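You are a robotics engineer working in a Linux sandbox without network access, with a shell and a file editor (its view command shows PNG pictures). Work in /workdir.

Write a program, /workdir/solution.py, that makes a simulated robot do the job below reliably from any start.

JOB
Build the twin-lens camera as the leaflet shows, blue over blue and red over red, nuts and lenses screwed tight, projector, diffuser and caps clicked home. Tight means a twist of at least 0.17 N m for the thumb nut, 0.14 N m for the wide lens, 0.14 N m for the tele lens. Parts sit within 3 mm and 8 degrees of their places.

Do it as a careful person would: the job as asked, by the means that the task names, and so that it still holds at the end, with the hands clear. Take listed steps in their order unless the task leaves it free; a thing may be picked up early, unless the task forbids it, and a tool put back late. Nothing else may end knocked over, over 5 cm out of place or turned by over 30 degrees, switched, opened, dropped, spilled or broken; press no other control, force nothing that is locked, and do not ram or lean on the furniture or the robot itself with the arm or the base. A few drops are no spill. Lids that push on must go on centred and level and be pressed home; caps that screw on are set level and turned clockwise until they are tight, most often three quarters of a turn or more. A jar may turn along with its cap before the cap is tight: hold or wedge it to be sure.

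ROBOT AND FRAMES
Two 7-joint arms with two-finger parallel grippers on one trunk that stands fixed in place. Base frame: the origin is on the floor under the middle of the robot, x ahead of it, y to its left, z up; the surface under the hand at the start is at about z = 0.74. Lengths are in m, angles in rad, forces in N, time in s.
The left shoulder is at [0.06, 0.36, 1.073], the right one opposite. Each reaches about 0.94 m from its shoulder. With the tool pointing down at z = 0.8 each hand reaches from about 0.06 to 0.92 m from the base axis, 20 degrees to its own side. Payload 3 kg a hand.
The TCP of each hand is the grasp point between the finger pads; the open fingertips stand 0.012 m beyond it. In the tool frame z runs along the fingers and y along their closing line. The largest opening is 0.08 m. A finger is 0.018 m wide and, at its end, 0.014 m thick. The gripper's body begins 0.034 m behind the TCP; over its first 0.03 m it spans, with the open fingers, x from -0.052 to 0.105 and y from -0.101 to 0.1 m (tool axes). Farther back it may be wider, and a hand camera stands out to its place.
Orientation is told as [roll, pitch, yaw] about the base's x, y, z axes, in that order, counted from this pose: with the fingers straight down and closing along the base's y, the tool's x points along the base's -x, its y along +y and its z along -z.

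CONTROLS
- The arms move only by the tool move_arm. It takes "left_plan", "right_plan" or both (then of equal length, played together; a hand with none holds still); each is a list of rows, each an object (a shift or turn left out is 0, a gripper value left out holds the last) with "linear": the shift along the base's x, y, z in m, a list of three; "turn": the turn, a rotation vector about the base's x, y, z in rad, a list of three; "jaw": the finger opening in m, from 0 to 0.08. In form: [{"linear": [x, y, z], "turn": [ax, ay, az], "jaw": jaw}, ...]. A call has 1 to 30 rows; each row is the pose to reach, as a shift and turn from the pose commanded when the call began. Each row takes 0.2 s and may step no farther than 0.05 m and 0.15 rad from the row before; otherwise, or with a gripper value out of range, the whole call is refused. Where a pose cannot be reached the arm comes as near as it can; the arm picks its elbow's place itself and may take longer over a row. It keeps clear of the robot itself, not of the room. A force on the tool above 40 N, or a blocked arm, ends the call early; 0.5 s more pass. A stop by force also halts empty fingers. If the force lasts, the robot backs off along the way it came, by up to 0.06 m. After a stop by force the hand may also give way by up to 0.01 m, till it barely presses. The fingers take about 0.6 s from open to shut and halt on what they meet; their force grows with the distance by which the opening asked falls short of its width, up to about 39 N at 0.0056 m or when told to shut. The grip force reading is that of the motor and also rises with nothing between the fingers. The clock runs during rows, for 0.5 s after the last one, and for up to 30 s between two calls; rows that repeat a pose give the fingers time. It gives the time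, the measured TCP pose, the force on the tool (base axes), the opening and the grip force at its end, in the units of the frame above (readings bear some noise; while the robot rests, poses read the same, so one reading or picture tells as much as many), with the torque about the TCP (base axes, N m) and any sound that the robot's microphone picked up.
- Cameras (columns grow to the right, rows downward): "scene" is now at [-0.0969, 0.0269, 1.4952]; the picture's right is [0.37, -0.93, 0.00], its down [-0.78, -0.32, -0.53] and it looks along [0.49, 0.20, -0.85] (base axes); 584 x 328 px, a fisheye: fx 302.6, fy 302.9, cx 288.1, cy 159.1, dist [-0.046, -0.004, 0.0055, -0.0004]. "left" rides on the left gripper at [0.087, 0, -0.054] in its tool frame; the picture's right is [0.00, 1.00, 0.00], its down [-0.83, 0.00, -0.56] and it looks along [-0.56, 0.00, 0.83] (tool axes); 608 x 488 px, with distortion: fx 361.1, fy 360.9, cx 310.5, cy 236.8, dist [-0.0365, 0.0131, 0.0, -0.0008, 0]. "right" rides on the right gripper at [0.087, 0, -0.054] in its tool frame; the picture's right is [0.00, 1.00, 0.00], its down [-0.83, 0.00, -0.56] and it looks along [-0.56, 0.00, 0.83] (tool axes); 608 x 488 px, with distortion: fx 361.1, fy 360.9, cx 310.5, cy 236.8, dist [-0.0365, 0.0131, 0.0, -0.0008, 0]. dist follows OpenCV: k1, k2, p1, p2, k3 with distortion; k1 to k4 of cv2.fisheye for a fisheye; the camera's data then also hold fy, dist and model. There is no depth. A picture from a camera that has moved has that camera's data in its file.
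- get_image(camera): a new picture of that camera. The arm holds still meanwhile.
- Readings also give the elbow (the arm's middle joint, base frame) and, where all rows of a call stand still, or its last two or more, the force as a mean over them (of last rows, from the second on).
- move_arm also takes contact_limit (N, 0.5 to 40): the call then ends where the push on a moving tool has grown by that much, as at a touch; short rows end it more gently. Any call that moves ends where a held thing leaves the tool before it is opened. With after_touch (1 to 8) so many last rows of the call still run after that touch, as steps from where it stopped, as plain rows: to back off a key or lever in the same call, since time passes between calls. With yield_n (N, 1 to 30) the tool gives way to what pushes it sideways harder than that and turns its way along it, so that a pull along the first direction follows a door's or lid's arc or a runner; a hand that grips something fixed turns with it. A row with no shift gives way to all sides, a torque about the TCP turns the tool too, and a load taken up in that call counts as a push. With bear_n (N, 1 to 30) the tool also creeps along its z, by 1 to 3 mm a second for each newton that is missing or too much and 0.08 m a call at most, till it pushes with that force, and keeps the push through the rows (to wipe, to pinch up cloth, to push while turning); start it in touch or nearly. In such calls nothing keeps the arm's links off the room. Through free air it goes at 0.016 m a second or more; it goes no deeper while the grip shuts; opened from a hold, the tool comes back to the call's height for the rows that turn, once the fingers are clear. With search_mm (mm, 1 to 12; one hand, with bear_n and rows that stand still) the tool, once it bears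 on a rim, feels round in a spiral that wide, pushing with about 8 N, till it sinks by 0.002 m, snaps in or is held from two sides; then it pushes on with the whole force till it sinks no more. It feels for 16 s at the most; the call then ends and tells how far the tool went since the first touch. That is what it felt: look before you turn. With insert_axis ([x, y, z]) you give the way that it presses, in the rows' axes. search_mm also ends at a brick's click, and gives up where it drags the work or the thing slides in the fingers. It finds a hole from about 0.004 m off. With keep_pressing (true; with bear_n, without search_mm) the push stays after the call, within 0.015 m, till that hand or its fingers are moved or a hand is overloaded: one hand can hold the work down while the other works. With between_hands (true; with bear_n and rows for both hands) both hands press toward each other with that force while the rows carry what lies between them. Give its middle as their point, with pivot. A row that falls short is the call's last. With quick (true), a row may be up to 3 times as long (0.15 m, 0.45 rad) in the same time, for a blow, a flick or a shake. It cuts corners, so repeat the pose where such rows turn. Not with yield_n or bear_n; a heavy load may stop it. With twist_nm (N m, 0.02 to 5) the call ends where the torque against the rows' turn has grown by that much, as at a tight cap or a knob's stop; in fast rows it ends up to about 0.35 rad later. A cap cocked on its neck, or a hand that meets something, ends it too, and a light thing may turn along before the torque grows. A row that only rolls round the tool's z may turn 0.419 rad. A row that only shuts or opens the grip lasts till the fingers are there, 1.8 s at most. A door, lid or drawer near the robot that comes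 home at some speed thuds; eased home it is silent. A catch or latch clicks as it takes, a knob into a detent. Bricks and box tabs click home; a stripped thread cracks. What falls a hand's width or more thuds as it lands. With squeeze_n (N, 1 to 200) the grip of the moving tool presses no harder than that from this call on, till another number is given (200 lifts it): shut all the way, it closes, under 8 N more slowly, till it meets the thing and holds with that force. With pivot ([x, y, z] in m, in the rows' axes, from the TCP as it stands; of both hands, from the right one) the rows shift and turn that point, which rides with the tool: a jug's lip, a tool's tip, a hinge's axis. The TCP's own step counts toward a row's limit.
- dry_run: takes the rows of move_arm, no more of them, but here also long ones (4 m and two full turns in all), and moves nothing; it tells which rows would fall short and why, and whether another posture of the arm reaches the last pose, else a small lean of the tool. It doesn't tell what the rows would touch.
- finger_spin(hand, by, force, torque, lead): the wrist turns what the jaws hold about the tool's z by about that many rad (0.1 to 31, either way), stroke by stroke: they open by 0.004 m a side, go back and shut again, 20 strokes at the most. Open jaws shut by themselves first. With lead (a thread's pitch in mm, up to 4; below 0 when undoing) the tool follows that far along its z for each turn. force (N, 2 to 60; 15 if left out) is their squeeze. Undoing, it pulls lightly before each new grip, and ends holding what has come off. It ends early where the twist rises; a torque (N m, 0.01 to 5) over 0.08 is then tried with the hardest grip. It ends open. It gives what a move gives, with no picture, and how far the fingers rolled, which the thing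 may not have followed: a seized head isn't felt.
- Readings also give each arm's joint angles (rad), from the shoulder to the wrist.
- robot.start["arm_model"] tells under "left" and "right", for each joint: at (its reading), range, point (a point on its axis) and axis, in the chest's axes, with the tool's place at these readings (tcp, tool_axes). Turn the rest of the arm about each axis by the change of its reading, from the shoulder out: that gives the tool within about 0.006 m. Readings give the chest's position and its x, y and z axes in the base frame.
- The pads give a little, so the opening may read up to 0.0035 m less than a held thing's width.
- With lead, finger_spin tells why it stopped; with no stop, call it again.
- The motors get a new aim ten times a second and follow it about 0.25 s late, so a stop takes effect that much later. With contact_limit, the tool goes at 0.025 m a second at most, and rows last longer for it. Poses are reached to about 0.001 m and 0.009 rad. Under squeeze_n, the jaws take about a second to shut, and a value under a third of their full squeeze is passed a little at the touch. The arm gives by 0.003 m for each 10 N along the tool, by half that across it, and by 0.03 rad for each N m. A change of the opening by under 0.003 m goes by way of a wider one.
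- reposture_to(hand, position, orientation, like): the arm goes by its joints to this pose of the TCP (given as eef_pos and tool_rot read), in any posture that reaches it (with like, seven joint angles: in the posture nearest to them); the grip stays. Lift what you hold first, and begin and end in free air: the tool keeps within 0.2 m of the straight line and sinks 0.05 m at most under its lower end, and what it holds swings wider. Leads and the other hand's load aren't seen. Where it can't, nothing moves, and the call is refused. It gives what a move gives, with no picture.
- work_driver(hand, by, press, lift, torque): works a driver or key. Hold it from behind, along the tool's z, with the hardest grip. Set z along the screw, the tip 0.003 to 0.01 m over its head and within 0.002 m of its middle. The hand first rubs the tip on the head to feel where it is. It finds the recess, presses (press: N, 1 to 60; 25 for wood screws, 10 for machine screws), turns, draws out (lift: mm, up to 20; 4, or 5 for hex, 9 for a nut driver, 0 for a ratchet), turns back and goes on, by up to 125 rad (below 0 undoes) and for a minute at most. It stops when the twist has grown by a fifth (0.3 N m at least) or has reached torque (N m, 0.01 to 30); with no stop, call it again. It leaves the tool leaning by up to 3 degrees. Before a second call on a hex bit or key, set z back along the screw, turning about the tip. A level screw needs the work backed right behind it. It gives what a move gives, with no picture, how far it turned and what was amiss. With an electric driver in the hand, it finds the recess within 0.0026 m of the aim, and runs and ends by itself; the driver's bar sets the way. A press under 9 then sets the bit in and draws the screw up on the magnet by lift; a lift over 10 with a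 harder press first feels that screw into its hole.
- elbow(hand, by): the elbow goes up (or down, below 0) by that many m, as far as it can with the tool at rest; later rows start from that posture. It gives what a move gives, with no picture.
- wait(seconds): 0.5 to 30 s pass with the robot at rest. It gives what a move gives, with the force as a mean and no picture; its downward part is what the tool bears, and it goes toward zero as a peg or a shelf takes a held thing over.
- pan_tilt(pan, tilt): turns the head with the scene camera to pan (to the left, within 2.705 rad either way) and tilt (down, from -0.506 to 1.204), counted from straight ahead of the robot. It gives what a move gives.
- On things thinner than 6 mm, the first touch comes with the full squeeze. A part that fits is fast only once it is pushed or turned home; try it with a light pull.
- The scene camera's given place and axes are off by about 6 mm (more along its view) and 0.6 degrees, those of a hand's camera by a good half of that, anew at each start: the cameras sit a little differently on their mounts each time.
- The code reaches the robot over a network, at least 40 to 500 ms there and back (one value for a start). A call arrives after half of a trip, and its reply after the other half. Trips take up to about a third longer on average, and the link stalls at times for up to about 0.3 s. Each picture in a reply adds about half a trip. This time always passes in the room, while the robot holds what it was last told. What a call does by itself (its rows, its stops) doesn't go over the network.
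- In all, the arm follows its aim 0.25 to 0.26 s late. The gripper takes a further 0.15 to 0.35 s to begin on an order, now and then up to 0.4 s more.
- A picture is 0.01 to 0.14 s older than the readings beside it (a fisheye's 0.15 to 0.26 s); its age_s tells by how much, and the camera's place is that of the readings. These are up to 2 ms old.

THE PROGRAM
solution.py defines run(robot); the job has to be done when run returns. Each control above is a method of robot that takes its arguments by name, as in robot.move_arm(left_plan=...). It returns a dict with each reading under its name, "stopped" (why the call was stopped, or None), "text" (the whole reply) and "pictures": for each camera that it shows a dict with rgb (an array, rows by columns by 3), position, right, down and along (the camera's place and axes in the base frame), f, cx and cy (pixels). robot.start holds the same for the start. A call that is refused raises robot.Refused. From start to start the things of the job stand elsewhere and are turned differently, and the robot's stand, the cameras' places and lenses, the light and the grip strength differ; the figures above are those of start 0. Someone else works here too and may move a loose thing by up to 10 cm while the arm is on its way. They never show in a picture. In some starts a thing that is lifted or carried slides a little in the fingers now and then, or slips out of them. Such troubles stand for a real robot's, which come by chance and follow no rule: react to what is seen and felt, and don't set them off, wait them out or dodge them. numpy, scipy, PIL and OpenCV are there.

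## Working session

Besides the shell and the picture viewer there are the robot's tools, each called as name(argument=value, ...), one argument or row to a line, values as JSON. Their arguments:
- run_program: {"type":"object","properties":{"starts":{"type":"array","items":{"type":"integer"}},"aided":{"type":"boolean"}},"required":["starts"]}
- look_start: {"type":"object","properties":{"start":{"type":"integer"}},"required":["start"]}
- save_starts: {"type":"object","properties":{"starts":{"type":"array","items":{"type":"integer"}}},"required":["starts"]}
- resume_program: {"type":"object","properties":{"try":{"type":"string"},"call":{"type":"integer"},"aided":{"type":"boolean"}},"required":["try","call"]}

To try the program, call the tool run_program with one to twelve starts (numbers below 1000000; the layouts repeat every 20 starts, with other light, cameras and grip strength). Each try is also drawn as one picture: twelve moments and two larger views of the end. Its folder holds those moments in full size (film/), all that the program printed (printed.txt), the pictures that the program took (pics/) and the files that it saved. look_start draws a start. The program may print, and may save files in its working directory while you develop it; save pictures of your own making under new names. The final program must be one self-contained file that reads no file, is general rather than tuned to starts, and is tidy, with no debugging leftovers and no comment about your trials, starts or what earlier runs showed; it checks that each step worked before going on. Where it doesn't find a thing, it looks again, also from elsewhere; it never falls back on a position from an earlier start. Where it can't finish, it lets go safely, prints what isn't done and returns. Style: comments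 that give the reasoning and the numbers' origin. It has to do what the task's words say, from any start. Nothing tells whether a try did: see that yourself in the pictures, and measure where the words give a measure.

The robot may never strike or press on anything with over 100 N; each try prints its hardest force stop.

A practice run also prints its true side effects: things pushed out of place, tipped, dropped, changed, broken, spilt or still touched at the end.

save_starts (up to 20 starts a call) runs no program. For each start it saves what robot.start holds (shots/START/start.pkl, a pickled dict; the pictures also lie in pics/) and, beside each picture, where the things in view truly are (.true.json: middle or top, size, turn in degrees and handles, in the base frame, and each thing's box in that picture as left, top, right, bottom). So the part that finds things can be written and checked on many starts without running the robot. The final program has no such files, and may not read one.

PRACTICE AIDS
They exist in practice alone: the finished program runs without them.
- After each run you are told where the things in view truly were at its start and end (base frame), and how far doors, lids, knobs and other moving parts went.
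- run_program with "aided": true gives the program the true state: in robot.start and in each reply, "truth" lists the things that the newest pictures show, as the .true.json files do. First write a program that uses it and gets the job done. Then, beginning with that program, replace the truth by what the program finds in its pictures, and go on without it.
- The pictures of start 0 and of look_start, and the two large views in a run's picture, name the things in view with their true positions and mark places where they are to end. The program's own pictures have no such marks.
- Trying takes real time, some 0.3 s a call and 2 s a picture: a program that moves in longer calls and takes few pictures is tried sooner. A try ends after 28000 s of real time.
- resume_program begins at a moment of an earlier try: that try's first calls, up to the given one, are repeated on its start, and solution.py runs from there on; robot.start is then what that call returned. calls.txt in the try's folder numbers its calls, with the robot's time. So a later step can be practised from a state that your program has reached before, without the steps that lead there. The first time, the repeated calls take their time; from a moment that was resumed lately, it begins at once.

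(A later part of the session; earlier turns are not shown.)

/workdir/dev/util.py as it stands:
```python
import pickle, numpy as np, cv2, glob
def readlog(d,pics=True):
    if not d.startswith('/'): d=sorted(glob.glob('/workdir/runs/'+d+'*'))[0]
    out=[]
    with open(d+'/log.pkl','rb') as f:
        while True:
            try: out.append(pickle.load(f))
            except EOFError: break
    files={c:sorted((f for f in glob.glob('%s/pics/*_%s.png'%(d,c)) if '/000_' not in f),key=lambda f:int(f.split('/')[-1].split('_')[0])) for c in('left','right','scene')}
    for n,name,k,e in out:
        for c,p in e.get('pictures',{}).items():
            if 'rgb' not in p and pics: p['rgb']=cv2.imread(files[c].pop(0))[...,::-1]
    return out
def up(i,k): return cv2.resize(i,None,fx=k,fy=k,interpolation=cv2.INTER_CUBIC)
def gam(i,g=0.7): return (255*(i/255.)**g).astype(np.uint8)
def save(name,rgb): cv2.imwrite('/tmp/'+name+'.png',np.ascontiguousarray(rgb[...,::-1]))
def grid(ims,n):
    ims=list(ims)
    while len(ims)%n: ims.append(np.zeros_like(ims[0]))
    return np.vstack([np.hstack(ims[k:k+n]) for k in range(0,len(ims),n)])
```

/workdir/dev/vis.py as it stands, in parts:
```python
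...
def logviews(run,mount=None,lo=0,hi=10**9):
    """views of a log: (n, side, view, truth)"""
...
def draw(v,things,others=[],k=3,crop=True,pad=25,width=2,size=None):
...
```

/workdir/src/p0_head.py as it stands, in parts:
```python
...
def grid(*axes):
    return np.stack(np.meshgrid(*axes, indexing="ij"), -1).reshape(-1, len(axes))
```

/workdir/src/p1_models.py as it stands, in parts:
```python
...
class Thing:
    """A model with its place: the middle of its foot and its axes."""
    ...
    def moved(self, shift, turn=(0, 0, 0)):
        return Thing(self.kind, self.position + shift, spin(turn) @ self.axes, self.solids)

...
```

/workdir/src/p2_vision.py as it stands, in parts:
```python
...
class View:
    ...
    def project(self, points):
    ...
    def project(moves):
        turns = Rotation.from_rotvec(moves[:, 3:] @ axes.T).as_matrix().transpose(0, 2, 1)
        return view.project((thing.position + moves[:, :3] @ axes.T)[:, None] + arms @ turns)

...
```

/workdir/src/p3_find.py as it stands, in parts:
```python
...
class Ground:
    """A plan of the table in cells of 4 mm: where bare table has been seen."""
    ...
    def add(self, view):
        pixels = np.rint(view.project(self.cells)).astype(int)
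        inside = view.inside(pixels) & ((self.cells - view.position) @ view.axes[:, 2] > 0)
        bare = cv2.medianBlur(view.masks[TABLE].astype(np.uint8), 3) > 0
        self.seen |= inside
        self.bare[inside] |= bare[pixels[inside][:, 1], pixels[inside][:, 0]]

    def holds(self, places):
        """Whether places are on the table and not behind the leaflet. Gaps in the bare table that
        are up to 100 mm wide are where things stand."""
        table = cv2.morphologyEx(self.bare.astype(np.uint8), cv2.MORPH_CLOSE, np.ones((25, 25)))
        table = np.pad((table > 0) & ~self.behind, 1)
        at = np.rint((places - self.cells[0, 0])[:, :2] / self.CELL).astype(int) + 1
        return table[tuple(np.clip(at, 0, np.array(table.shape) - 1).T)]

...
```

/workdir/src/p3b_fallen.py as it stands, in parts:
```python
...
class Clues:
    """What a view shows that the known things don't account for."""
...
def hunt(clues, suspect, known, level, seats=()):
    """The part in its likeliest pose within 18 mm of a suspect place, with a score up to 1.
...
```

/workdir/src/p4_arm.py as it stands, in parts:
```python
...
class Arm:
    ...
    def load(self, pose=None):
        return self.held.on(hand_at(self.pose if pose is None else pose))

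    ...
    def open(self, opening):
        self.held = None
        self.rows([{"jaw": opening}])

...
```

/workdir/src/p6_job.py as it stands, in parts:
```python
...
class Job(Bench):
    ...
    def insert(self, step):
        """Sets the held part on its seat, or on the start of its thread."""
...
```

```bash
cd /workdir && grep -v -e unwind runs/029_start137/printed.txt | grep -v ' seek ' | cut -c1-170 | awk -F'[][ ]' '$2>=1000 || !/^\[/' | grep -v -e '  work' -e '  host' -e stroke -e '  aim' | head -190 | tail -150
```

```text
[1047 2724s]   pick spacer [-0.3  0.2  0. ] 0.69 T[ 0.9 -2.5 -1. ]tilt90
[1059 2751s]   shift left spacer 73 [  0.  -11.5 103.5] 15.4 [57.9  4.2  0. ]
[1064 2800s]   pick spacer [-1.5  0.1  0. ] 0.64 T[-0.9 -0.4 -2.6]tilt90
[1076 2832s]   shift left spacer 82 [  0.  -11.5  99.3] 15.4 [58.4 12.2  0. ]
[1080 2873s]   pick spacer [-3.   1.2  0. ] 0.7 T[ 0.1 -0.8 -0.7]tilt90
spacer: the spacer could not be taken
[1094 2936s]   shift left spacer 93 [  0.  -22.9 -80. ] 15.4 [60.2  9.6  0. ]
[1097 2942s]   pick spacer [-4.  2.  0.] 0.87 T[ 0.9 -2.1 -1.5]tilt90
[1100 2946s]   pick spacer [-0.1  0.6  0. ] 0.64 T[ 1.1 -2.7 -1.5]tilt90
[1111 2971s]   shift left spacer 74 [  0.   34.4 -81.7] 15.4 [-33.8   5.5   0. ]
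[1114 3006s]   pick spacer [0.5 0.5 0. ] 0.58 T[-3.4 -1.5 -4.9]tilt90
[1126 3033s]   shift left spacer 95 [  0.  -22.9 -78.5] 15.4 [60.2 12.   0. ]
[1129 3068s]   pick spacer [-5.   4.9  0. ] 0.47 T[ 1.9 -5.  -1.1]tilt90
[1139 3091s]   shift left spacer 98 [  0.  -22.9 -76.5] 15.4 [60.2 14.5  0. ]
[1142 3128s]   pick spacer [-5.3  2.8  0. ] 0.44 T[ 2.3 -2.9 -0.3]tilt90
[1153 3153s]   shift left spacer 94 [  0.  -22.9 -78.8] 15.4 [60.2 10.5  0. ]
[1156 3184s]   pick spacer [-4.3  4.2  0. ] 0.55 T[ 1.3 -4.5 -1.2]tilt90
[1168 3211s]   shift left spacer 96 [  0.  -22.9 -78. ] 15.4 [60.2 12.7  0. ]
[1171 3244s]   pick spacer [-2.5 -1.8  0. ] 0.42 T[-0.4  1.8 -0.9]tilt90
[1181 3266s]   shift left spacer 93 [  0.  -22.9 -79.6] 15.4 [60.2 10.4  0. ]
[1184 3297s]   pick spacer [-3.4  0.5  0. ] 0.78 T[ 0.4 -0.7 -0.5]tilt90
[1187 3300s]   pick spacer [ 0.2 -0.4  0. ] 0.62 T[ 0.2 -0.3 -0.5]tilt90
[1198 3325s]   shift left spacer 94 [  0.  -22.9 -78.6] 15.4 [60.2 10.6  0. ]
[1201 3357s]   pick spacer [-2.7 -0.2  0. ] 0.71 T[-0.2 -0.1 -0.6]tilt90
spacer: the spacer could not be taken
[1215 3415s]   shift left spacer 84 [  0.  -17.2 102.7] 15.4 [60.2  6.8  0. ]
[1220 3434s]   pick spacer [-2.7 -3.6  0. ] 0.47 T[-0.   3.2 -0.2]tilt90
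[1232 3466s]   shift left spacer 74 [  0.  -17.2  97.7] 15.4 [56.7  0.4  0. ]
[1237 3513s]   pick spacer [-0.9  2.3  0. ] 0.49 T[-1.9 -3.  -4.9]tilt90
[1249 3545s]   shift left spacer 83 [  0.  -17.2 103. ] 15.4 [58.4  7.   0. ]
[1254 3593s]   pick spacer [-2.5  0.1  0. ] 0.72 T[-0.6 -0.5 -1.1]tilt90
[1266 3625s] gone blue cap
[1277 3680s]   shift left spacer 95 [  0.  -22.9 -74.3] 15.4 [60.2 11.6  0. ]
[1280 3696s]   pick spacer [-1.2 -0.4  0. ] 0.51 T[-1.4 -0.1 -0.5]tilt90
[1291 3720s]   shift left spacer 89 [  0.  -22.9  96.6] 15.4 [60.2  5.5  0. ]
[1295 3762s]   pick spacer [-2.4 -1.5  0. ] 0.73 T[-0.1  1.4 -0.3]tilt90
[1298 3766s]   pick spacer [-0.1 -0.5  0. ] 0.87 T[-0.1  1.9 -0.3]tilt90
[1301 3772s]   held [-20.9  -0.4  18.4] 0.0152 T[-0.1  2.9 -0.3]tilt90
[1302 3774s]   set down left spacer [394.9 465.2 771.5] [ 0.  60.2 -6.5  5.4  0. ]
[1310 3796s]   pick spacer [0.3 0.1 0. ] 0.91 T[-0.2 -0.7 -0. ]
[1313 3799s]   pick spacer [ 0.3 -0.1  0. ] 0.91 T[-0.5 -0.5 -0. ]
[1323 3814s]   pick spacer [0.2 0.5 0. ] 0.88 T[-0.6  0.  -0. ]
[1323 3814s]   held [-0.6  0.1 26.5] 0.0153 T[-0.6  0.  -0. ]
[1328 3824s]   grip [-0.   0.   0.3] [-0.   0.8 -0. ] 0.76 0.87 T[-0.5 -0.2 -0.5] T[-0.6  0.1 -0.2]
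[1330 3832s]   touch 11.4  T[ 0.3 -0.1 -0.4]
[1331 3838s]   STOP stopped in row 2 (left hand): it sank and bears again, or is held from two sides; the commanded pose is now the measured one [525.7 303.1 784.2  -0.3 
[1331 3838s]   search -0.3  T[-0.8  1.4  0.3]
[1335 3843s]   confirm spacer [-0.2  0.1  0. ] 0.0 0.45 1.0 T[-0.3 -1.1 -0. ] T[-0.5 -1.  -0. ]
[1335 3843s] == spacer 98
[1339 3850s]   pick spacer [-0.3  0.5  0. ] 0.92 T[-0.3 -0.  -0. ]
[1342 3853s]   pick spacer [ 0.3 -0.1  0. ] 0.95 T[-0.6  0.1 -0. ]
[1350 3865s]   pick spacer [-0.2 -0.3  0. ] 0.89 T[-0.4  0.4 -0. ]
[1350 3865s]   held [-0.3 -0.1 26.4] 0.0151 T[-0.4  0.4 -0. ]
[1355 3874s]   grip [0.2 0.  0.1] [ 0.   0.8 -0. ] 0.76 0.87 T[-0.5  0.7 -0.2] T[-0.5  0.7 -0.2]
[1360 3886s]   touch -0.2  T[ 0.2 -0.3  0.2]
[1364 3890s]   confirm spacer [ 0.3 -0.1  0. ] 0.0 0.59 0.94 T[ 0.2 -0.2 -0. ] T[ 0.5 -0.3 -0. ]
[1364 3890s] == plate 0
[1368 3898s]   pick plate [-0.3  0.5  0. ] 0.97 T[ 0.6 -0.1  0. ]yaw0
[1371 3902s]   pick plate [ 0.2 -0.2  0. ] 0.97 T[0.4 0.1 0. ]yaw0
[1383 3918s]   pick plate [-0.8  0.5  0. ] 0.95 T[ 0.2 -0.4  0. ]yaw-0
[1383 3918s]   held [0.1 0.1 8. ] 0.0475 T[ 0.2 -0.4  0. ]yaw-0
[1391 3934s]   grip [ 0.3  0.  -0.4] [ 0.  -0.1  0. ] 0.59 0.96 T[-0.1 -0.6  0. ]yaw0 T[-0.1 -0.9 -0.4]yaw0
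[1393 3939s]   touch 5.1  T[-0.6  0.  -0.1]tilt1yaw-0
[1394 3944s]   STOP stopped in row 2 (left hand): it sank and bears again, or is held from two sides; the commanded pose is now the measured one [514.2 207.2 795.9   0.2 
[1394 3944s]   search -0.1  T[-0.2 -0.4  0.1]yaw0
[1398 3949s]   confirm plate [-0.8  0.7  0. ] 0.0007 0.8 0.99 T[-0.5 -0.1  0. ]yaw0 T[-1.3  0.6  0. ]yaw0
[1398 3949s] == nut -98
[1402 3956s]   pick nut [ 0.2 -0.1  0. ] 1.0 T[-0.3 -0.2 -0. ]
[1405 3960s]   pick nut [0.2 0.3 0. ] 0.99 T[-0.4 -0.5 -0. ]
[1417 3976s]   pick nut [0.8 0.5 0. ] 0.99 T[-0.2  0.  -0. ]
[1417 3976s]   held [-0.9  0.1 18.5] 0.0229 T[-0.2  0.  -0. ]
[1424 3989s] TOPPLED nut [(array([628., 117., 747.]), 0)]
[1437 4025s]   pick nut [-0.3  0.   0. ] 0.98 T[ 0.7  0.4 -0. ]
[1440 4028s]   pick nut [0.2 0.1 0. ] 1.0 T[ 0.5  0.4 -0. ]
[1451 4043s]   pick nut [-0.7  0.2  0. ] 0.96 T[ 0.2  0.1 -0. ]
[1451 4043s]   held [-1.   0.2 17.9] 0.0226 T[ 0.2  0.1 -0. ]
[1458 4060s]   grip [ 0.6  0.  -0.4] [ 0.   0.1 -0. ] 0.91 0.97 T[ 0.2 -0.5  0.6] T[0.3 0.1 0.2]
[1461 4066s]   touch -0.2  T[ 0.3 -0.5  0.5]
[1530 4197s]   tighten -0.007 0.263 [0.12, 0.12, 0.22, 0.18, 0.27, 0.19, 0.26, 0.13, 0.23, 0.11, 0.13, 0.01, 0.23, 0.25, 0.32] 
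[1534 4202s]   confirm nut [-0.4  0.1  0. ] 0.0 0.96 1.0 T[-0.  -0.1 -0. ] T[-0.4 -0.  -0. ]
[1534 4202s] == nut 98
[1540 4216s]   pick nut [0.5 1.5 0. ] 0.93 T[ 0.5 -0.2 -0. ]
[1543 4220s]   pick nut [ 0.2 -0.3  0. ] 0.97 T[ 0.3  0.2 -0. ]
[1550 4229s]   pick nut [-0.   0.2  0. ] 0.97 T[ 0.4 -0.1 -0. ]
[1550 4229s]   held [ 0.2  0.2 18.4] 0.0231 T[ 0.4 -0.1 -0. ]
[1557 4245s]   grip [ 0.7  0.  -0.6] [-0.   0.3 -0. ] 0.93 0.97 T[-0.5 -0.4 -0.2] T[-0.2  0.2 -0.8]
[1559 4249s]   touch 2.6  T[-0.2 -0.  -0.3]
[1560 4255s]   STOP stopped in row 2 (left hand): it sank and bears again, or is held from two sides; the commanded pose is now the measured one [505.1 107.4 817.1   0.  
[1560 4255s]   search -1.0  T[1.  1.8 1.3]
[1629 4386s]   tighten 0.0 0.28 [0.16, 0.11, 0.23, 0.25, 0.23, 0.27, 0.25, 0.18, 0.18, 0.09, 0.15, 0.19, 0.3, 0.35] 
[1633 4391s]   confirm nut [0.1 0.2 0. ] 0.0 0.99 1.0 T[ 0.2  0.2 -0. ] T[ 0.3  0.5 -0. ]
[1633 4391s] == diffuser 0
[1639 4405s]   pick diffuser [0.5 0.4 0. ] 0.97 T[-0.6 -0.3  0.1]
[1642 4408s]   pick diffuser [-0.3 -0.2  0. ] 0.96 T[-0.4 -0.1  0.1]
[1653 4423s]   pick diffuser [0.1 0.2 0. ] 0.9 T[-0.5 -0.3  0.1]
[1653 4423s]   held [-0.2  0.1 20.5] 0.0223 T[-0.5 -0.3  0.1]
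[1660 4434s] TOPPLED diffuser [(array([466., -29., 749.]), 180)]
[1672 4465s]   shift left diffuser 180 [  0.  -17.2 -75. ] 23.0 [49.8 23.  90. ]
[1676 4486s]   pick diffuser [-0.2  1.   0. ] 0.9 T[ 0.4 -1.2 -1.3]tilt180
[1679 4490s]   pick diffuser [0.1 0.4 0. ] 0.83 T[ 0.4 -1.6 -1.3]tilt180
[1684 4499s]   held [-2.8 -0.1 -3.9] 0.0227 T[ 0.4 -1.6 -1.3]tilt180
[1685 4500s]   set down left diffuser [448.6 -14.5 760.4] [   0.    49.8 -171.2   22.8   90. ]
[1702 4544s]   shift left diffuser 92 [  0.   -0.  -81.2] 17.82 [48.7  1.2 90. ]
[1706 4563s]   pick diffuser [-0.2  0.5  0. ] 1.11 T[ 0.2 -0.5 -0.9]tilt93
[1709 4566s]   pick diffuser [0.2 0.5 0. ] 0.96 T[ 0.  -1.  -0.9]tilt93
[1714 4576s]   held [-0.3 -8.9  4.4] 0.0171 T[ 0.  -1.  -0.9]tilt89
[1715 4578s]   set down left diffuser [432.9 -15.  759.1] [   0.    48.7 -162.     1.2   90. ]
[1732 4617s]   shift left diffuser 92 [  0.   -0.  -71.8] 23.0 [-1.7  0.1 90. ]
[1736 4636s]   pick diffuser [-0.2  0.6  0. ] 1.03 T[-0.  -0.8 -0.4]tilt93
[1739 4640s]   pick diffuser [-0.  -0.1  0. ] 0.92 T[ 0.  -0.8 -0.4]tilt93
[1746 4651s]   held [ 8.9 -0.2  4.7] 0.0225 T[ 0.  -0.8 -0.4]tilt93
[1747 4653s]   set down left diffuser [436.  -13.9 756.7] [  0.   -1.7 -89.8   0.3  90. ]
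[1762 4689s]   shift right diffuser 87 [  0.  -17.2  90.2] 23.0 [51.6 18.4  0. ]
[1766 4708s]   pick diffuser [0.1 0.4 0. ] 0.94 T[ 0.2 -0.  -0.1]tilt93
[1769 4711s]   pick diffuser [0.1 0.6 0. ] 0.98 T[ 0.2 -0.6 -0.1]tilt93
[1776 4722s]   held [-12.8   0.2   9.6] 0.0227 T[ 0.2 -1.6  0.9]tilt93
[1777 4724s]   set down right diffuser [433.8   2.8 762.3] [  0.   51.6 161.1  18.1   0. ]
[1797 4781s]   pick diffuser [0.  0.5 0. ] 1.0 T[-0.2 -0.2  0.1]
[1800 4785s]   pick diffuser [ 0.1 -0.1  0. ] 1.0 T[-0.2 -0.1  0.1]
[1806 4793s]   pick diffuser [0.4 0.1 0. ] 0.97 T[ 0.4 -0.2  0.1]
[1806 4793s]   held [ 0.4  0.2 20.9] 0.0224 T[ 0.4 -0.2  0.1]
[1812 4805s]   grip [0.1 0.  0.2] [ 0.   0.4 -0. ] 0.81 0.72 T[ 0.2 -0.8  0.1] T[ 0.2 -0.8  0.3]
[1814 4810s]   touch -0.0 heard: snap T[-0.1 -0.3  0.1]
[1818 4814s]   confirm diffuser [-0.1 -0.   0. ] 0.0 0.96 0.98 T[-0.2 -0.2  0.1] T[-0.3 -0.2  0.1]
[1818 4814s] == wide -50
[1822 4822s]   pick wide [-0.3 -0.   0. ] 0.96 T[-0.1 -0.1 -0.2]
[1825 4826s]   pick wide [ 0.  -0.3  0. ] 0.97 T[-0.1  0.2 -0.2]
[1834 4839s]   pick wide [-0.  -0.2  0. ] 0.94 T[-0.   0.4 -0.2]
[1834 4839s]   held [-0.4  0.1 31.8] 0.039 T[-0.   0.4 -0.2]
[1840 4850s] TOPPLED wide [(array([ 444., -186.,  760.]), 90)]
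[1852 4879s]   shift right wide 92 [  0.  -28.6  36.7] 39.8 [63.6  0.1  0. ]
[1855 4917s]   pick wide [1.3 0.6 0. ] 1.16 T[-1.   0.  -0.5]tilt90
[1856 4919s]   STOP stopped in row 1 (right hand): the arm was blocked (forearm on something outside); the commanded pose is now the measured one [ 421.8 -208.3  798.5   
wide: the right hand met something on its way
[1858 4923s]   STOP stopped in row 6 (right hand): the arm was blocked; the commanded pose is now the measured one [ 407.4 -216.1  830.1   -0.4  -28.7   36.9]
[1858 4923s]   shift right wide 92 [  0.  -28.6  36.7] 39.8 [63.6  0.1  0. ]
[1859 4926s]   STOP stopped in row 2 (right hand): the arm was blocked; the commanded pose is now the measured one [ 409.5 -214.3  827.7   -0.6  -28.8   37.1]
wide: the right hand met something on its way
[1861 4929s]   shift right wide 92 [  0.  -28.6  36.7] 39.8 [63.6  0.1  0. ]
[1862 4932s]   STOP stopped in row 3 (right hand): the arm was blocked (forearm on something outside); the commanded pose is now the measured one [ 394.1 -224.3  860.5   
wide: the right hand met something on its way
[1864 4936s]   shift right wide 92 [  0.  -28.6  36.7] 39.8 [63.6  0.1  0. ]
[1865 4940s]   STOP stopped in row 4 (right hand): the arm was blocked (forearm on something outside); the commanded pose is now the measured one [ 385.6 -233.9  883.3   
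wide: the right hand met something on its way
[1867 4944s]   shift left wide 92 [   0.    11.5 -143.3] 39.8 [ 9.2  0.1 90. ]
wide: the right arm fell short of its aim
wide: the right arm fell short of its aim
Stopped: the right arm fell short of its aim. Not done: wide, tele, blue cap, red cap.
The hands are not parked: the right arm fell short of its aim.
[1872 4952s] real time 4671 cpu 1378
```

```bash
cd /workdir/dev && ./py - <<'E'
from util import *
np.set_printoptions(precision=3,suppress=True,linewidth=200)
st=pickle.load(open('/workdir/runs/029_start137/start.pkl','rb'))
for s in ('left','right'):
    m=st['arm_model'][s]
    print(s, m if not isinstance(m,dict) else '')
    if isinstance(m,dict):
        for k,v in m.items():
            if k=='joints':
                for j in v: print(j)
            else: print(k,v)
print({k:v for k,v in st.items() if 'chest' in k})
for run,lo,hi,s in(('029_start137',1850,1872,'right'),('029_start136',438,447,'left')):
    L=readlog(run,False)
    for n,name,k,e in L:
        if lo<=n<=hi and s+'_eef_pos' in e: print(n,name,np.array(e[s+'_eef_pos']),np.degrees(e[s+'_tool_rot']).round(),np.array(e[s+'_joint angles']),np.array(e[s+'_elbow']),(e['stopped'] or '')[:60])
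print(L[442][3]['text'][:1500])
E
```

```text
left 
at [0.03037, -0.43092, -0.00803, 2.63667, -0.00419, 0.93585, 0.02548]
range [[-2.86234, 2.86234], [-1.72788, 1.72788], [-2.86234, 2.86234], [0.10472, 3.03687], [-2.86234, 2.86234], [-0.57596, 3.12414], [-3.64774, 2.07694]]
point [[0.06, 0.36, 0.0], [0.06, 0.36, 0.0], [-0.0719, 0.364, 0.2871], [0.003, 0.3624, 0.3216], [0.361, 0.3536, 0.1602], [0.361, 0.3536, 0.1602], [0.449, 0.3513, 0.0532]]
axis [[0.0, 0.0, -1.0], [0.0304, 0.9995, 0.0], [0.4175, -0.0127, -0.9086], [0.0231, 0.9997, -0.0033], [-0.8048, 0.0206, 0.5932], [0.0256, 0.9997, 0.0], [0.0, 0.0, 1.0]]
slides [False, False, False, False, False, False, False]
tcp [0.449, 0.3513, -0.0468]
tool_axes [[-1.0, 0.0001, 0.0], [0.0001, 1.0, 0.0], [0.0, 0.0, -1.0]]
right 
at [0.55257, 0.10088, 0.0836, 2.08672, -0.0103, 0.95435, 0.64158]
range [[-2.86234, 2.86234], [-1.72788, 1.72788], [-2.86234, 2.86234], [0.10472, 3.03687], [-2.86234, 2.86234], [-0.57596, 3.12414], [-3.64774, 2.07694]]
point [[0.06, -0.36, 0.0], [0.06, -0.36, 0.0], [0.0871, -0.3433, 0.3144], [0.1531, -0.2945, 0.3061], [0.4428, -0.0791, 0.1514], [0.4428, -0.0791, 0.1514], [0.5133, -0.0265, 0.0444]]
axis [[0.0, 0.0, 1.0], [-0.5248, 0.8512, 0.0], [0.0858, 0.0529, 0.9949], [-0.5937, 0.8046, 0.0084], [0.6536, 0.4883, -0.5782], [-0.5985, 0.8011, 0.0001], [0.0, 0.0, -1.0]]
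slides [False, False, False, False, False, False, False]
tcp [0.5133, -0.0264, -0.0556]
tool_axes [[-1.0, 0.0, 0.0], [0.0, 1.0, 0.0], [0.0, 0.0, -1.0]]
{'chest position': [0.0001, 0.0001, 1.0731], 'chest axes': [[1.0, 0.0, 0.0], [0.0, 1.0, 0.0], [0.0, 0.0, 1.0]]}
1850 move_arm [ 0.446 -0.185  0.93 ] [ -0.   6. -45.] [ 0.138 -0.115  0.271  2.602  0.185  0.703  1.049] [ 0.1   -0.332  1.397] 
1851 wait [ 0.446 -0.185  0.93 ] [ -0.   6. -45.] [ 0.138 -0.115  0.271  2.601  0.185  0.703  1.045] [ 0.1   -0.332  1.397] 
1853 move_arm [ 0.41  -0.212  0.821] [  1. -28.  36.] [-0.876  0.428  0.99   2.599 -2.655  0.126  2.004] [ 0.223 -0.45   1.343] 
1854 wait [ 0.41  -0.212  0.821] [  1. -28.  36.] [-0.878  0.428  0.991  2.601 -2.655  0.126  2.004] [ 0.222 -0.447  1.341] 
1856 move_arm [ 0.422 -0.208  0.798] [ -0. -29.  37.] [-0.833  0.541  0.92   2.569 -2.615  0.208  1.887] [ 0.247 -0.47   1.321] stopped in row 1 (right hand): the arm was blocked (forearm 
1857 move_arm [ 0.421 -0.207  0.798] [ -0. -29.  37.] [-0.829  0.539  0.922  2.569 -2.611  0.211  1.888] [ 0.243 -0.466  1.319] 
1858 move_arm [ 0.407 -0.216  0.83 ] [ -0. -29.  37.] [-1.049  0.456  1.108  2.649 -2.525  0.157  1.801] [ 0.211 -0.47   1.34 ] stopped in row 6 (right hand): the arm was blocked; the comm
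1859 move_arm [ 0.409 -0.214  0.828] [ -1. -29.  37.] [-0.991  0.443  1.073  2.632 -2.564  0.15   1.862] [ 0.216 -0.462  1.342] stopped in row 2 (right hand): the arm was blocked; the comm
1860 move_arm [ 0.41  -0.214  0.828] [ -1. -29.  37.] [-0.991  0.442  1.072  2.632 -2.562  0.15   1.862] [ 0.216 -0.462  1.342] 
1861 move_arm [ 0.386 -0.231  0.881] [ -1. -29.  37.] [-1.569  0.291  1.604  2.737 -2.442 -0.005  1.772] [ 0.143 -0.447  1.379] 
1862 move_arm [ 0.394 -0.224  0.861] [ -1. -28.  38.] [-1.342  0.38   1.365  2.726 -2.384  0.096  1.653] [ 0.168 -0.47   1.361] stopped in row 3 (right hand): the arm was blocked (forearm 
1863 move_arm [ 0.395 -0.225  0.862] [ -1. -29.  38.] [-1.347  0.379  1.37   2.724 -2.391  0.091  1.653] [ 0.169 -0.47   1.359] 
1864 move_arm [ 0.371 -0.242  0.915] [ -1. -29.  38.] [-2.304  0.253  2.262  2.826 -2.211 -0.141  1.515] [ 0.086 -0.425  1.392] 
1865 move_arm [ 0.386 -0.234  0.883] [ -1. -28.  37.] [-1.655  0.318  1.646  2.775 -2.307  0.021  1.59 ] [ 0.132 -0.457  1.375] stopped in row 4 (right hand): the arm was blocked (forearm 
1866 move_arm [ 0.386 -0.234  0.883] [ -1. -28.  37.] [-1.655  0.316  1.648  2.775 -2.306  0.021  1.59 ] [ 0.132 -0.457  1.375] 
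1867 move_arm [ 0.361 -0.251  0.936] [ -1. -29.  37.] [-2.803  0.281  2.768  2.819 -2.316 -0.258  1.686] [ 0.059 -0.395  1.396] 
1868 move_arm [ 0.426 -0.287  0.975] [ -1. -21.  51.] [-1.97   0.105  1.981  2.388 -2.819 -0.578  1.998] [ 0.127 -0.391  1.394] 
1869 move_arm [ 0.426 -0.287  0.975] [ -1. -21.  51.] [-1.97   0.106  1.981  2.388 -2.819 -0.578  1.998] [ 0.128 -0.387  1.39 ] 
1870 move_arm [ 0.426 -0.287  0.976] [ -1. -21.  51.] [-1.974  0.11   1.986  2.386 -2.827 -0.579  2.007] [ 0.127 -0.39   1.392] 
1871 move_arm [ 0.426 -0.287  0.976] [ -1. -21.  51.] [-1.981  0.122  1.997  2.391 -2.838 -0.569  2.016] [ 0.127 -0.398  1.389] 
1872 move_arm [ 0.425 -0.286  0.977] [ -1. -21.  51.] [-1.984  0.126  2.004  2.391 -2.847 -0.571  2.025] [ 0.127 -0.396  1.39 ] 
439 move_arm [ 0.418 -0.142  0.785] [ -0.   0. -96.] [ 0.77   0.661  0.182  1.929 -0.209  0.576 -0.592] [0.234 0.17  1.27 ] 
440 move_arm [ 0.436 -0.159  0.825] [  -1.   70. -111.] [ 1.239  1.395 -0.122  0.63  -0.691  2.049 -0.785] [0.179 0.055 1.05 ] 
441 move_arm [ 0.436 -0.159  0.813] [   0.   70. -110.] [ 1.239  1.461 -0.133  0.541 -0.688  2.065 -0.796] [0.174 0.055 1.024] 
442 move_arm [ 0.436 -0.158  0.813] [   0.   70. -110.] [ 1.239  1.461 -0.133  0.545 -0.688  2.066 -0.796] [0.176 0.059 1.028] 
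443 move_arm [ 0.435 -0.159  0.813] [   0.   70. -110.] [ 1.306  1.489 -0.349  0.525 -0.494  2.047 -0.843] [0.174 0.057 1.021] 
444 move_arm [ 0.435 -0.159  0.814] [   0.   70. -110.] [ 1.306  1.489 -0.349  0.525 -0.496  2.047 -0.843] [0.174 0.057 1.021] 
445 move_arm [ 0.434 -0.16   0.815] [   1.   70. -110.] [ 1.347  1.506 -0.489  0.527 -0.368  2.033 -0.874] [0.169 0.053 1.018] 
446 move_arm [ 0.434 -0.16   0.815] [   1.   70. -110.] [ 1.347  1.506 -0.487  0.527 -0.368  2.033 -0.873] [0.169 0.053 1.018] 
447 move_arm [ 0.433 -0.162  0.816] [   0.   70. -110.] [ 1.34   1.522 -0.492  0.49  -0.365  2.051 -0.88 ] [0.172 0.061 1.016] 
time_s: 679.5
left_eef_pos: [0.4349, -0.1592, 0.8133]
left_tool_rot: [0.005, 1.223, -1.922]
left_ft_force: [0.7, -0.3, 0.1]
left_moment: [0.0, -0.02, 0.02]
left_opening: 0.0798
left_grasp_force: 0.0
left_joint angles: [1.306, 1.489, -0.349, 0.525, -0.494, 2.047, -0.843]
left_elbow: [0.1742, 0.0565, 1.0207]
left hand out of reach, approached as far as the arm can: row 1 (row 1: the arm is stretched; short by 0.024 m and 0.0 rad)
right_eef_pos: [0.6011, -0.3801, 1.0789]
right_tool_rot: [0.001, 0.0, 1.565]
right_ft_force: [0.6, 0.0, -0.1]
right_moment: [0.01, 0.03, 0.0]
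right_opening: 0.0291
right_grasp_force: 0.1
right_joint angles: [0.18, -0.023, -0.216, 2.075, -0.005, 1.091, -1.599]
right_elbow: [0.1373, -0.3635, 1.3883]
left joints allow a turn about the tool's z of: [2.793, -2.967]
chest position: [-0.0001, -0.0, 1.0729]
chest axes: [[1.0, 0.0, 0.0], [0.0, 1.0, 0.0], [0.0, 0.0, 1.0]]
head pan, tilt: [-0.044, 0.794]
```

```bash
cd /workdir/dev && cat > /tmp/g.py <<'E'
import sys; sys.path.insert(0,'/workdir/dev')
from vis import *
M={'left':np.array([-3.5,-40.2,-101.9,-1.9,-6.1,3.9])/1000,'right':np.array([-1.9,-42.1,-94.1,-4.7,-4.7,-0.7])/1000}
V=logviews('029_start137',M,0,660)
g=Ground(.74); ims=[]
for v in V:
    g.add(v)
    if len(ims)==0 and v.n>152 or v is V[-1]:
        h=g.holds(g.cells.reshape(-1,3)).reshape(g.bare.shape)
        im=np.dstack([g.bare*255,h*160,g.seen*90]).astype(np.uint8)[::-1,::-1]
        ims.append(cv2.resize(im,None,fx=2,fy=2,interpolation=0))
top=np.hstack(ims)
S=[v for v in V if 630<=v.n<=640]; row=[]
for v in S:
    c=Clues(v,[],g); im=v.rgb.astype(np.uint8).copy(); im[c.odd]=im[c.odd]//2+np.array([120,0,0],np.uint8); row.append(cv2.resize(im,(top.shape[1]//3,450)))
row=np.hstack(row)
save('a',np.vstack([top[:,:row.shape[1]],row]))
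E
./py /tmp/g.py
```

```text
(no output)
```

View /tmp/a.png

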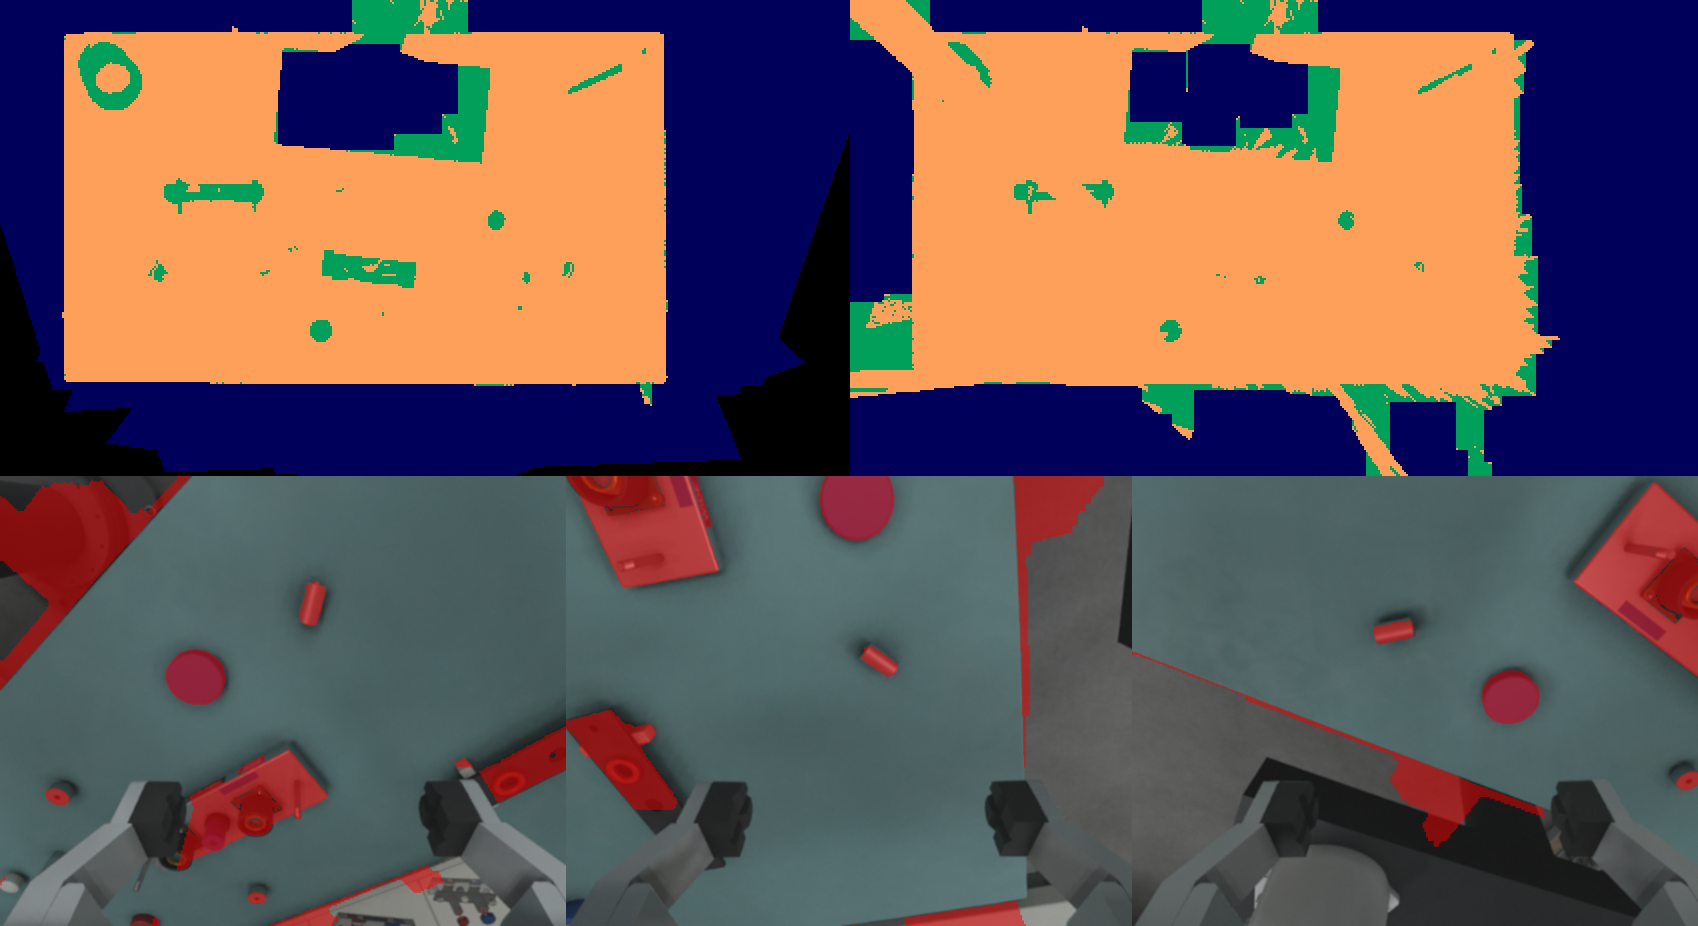

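```bash
cd /workdir/dev && cat > /tmp/g.py <<'E'
import sys; sys.path.insert(0,'/workdir/dev')
from vis import *
M={'left':np.array([-3.5,-40.2,-101.9,-1.9,-6.1,3.9])/1000,'right':np.array([-1.9,-42.1,-94.1,-4.7,-4.7,-0.7])/1000}
V=logviews('029_start137',M,0,1060)
g=Ground(.74)
for v in V:
    if v.n<100: g.add(v)
ims=[]
for lo,hi,at in((630,640,(.400,.422)),(712,722,(.388,.434)),(1049,1059,(.384,.438))):
    S=[v for v in V if lo<=v.n<=hi]; C=[Clues(v,[],g) for v in S]
    s,t=hunt(C,Thing('spacer',[*at,.74]),[],.74)
    print(s,t.middle*1000,np.degrees(t.tilt),np.round(t.info,2))
    for v in S: ims.append(draw(v,[t],k=5,size=280)); ims.append(draw(v,[t.moved(0)],k=5,size=280) if 0 else gam(np.ascontiguousarray(cv2.getRectSubPix(up(v.rgb.astype(np.uint8),5),(280,280),tuple((v.project(t.middle)*5).tolist()))[::-1,::-1]),.65))
save('a',util.grid(ims,6))
E
./py /tmp/g.py
```

```text
0.5756164921010476 [401.29 420.17 747.21] 89.53448127011546 [0.61 0.89 1.   0.52]
0.5246817958599069 [386.28 435.2  746.9 ] 96.05306703132838 [0.59 0.89 1.   2.12]
0.5469810197194139 [388.09 433.14 747.91] 96.83819001659332 [0.59 0.86 0.98 1.21]
```

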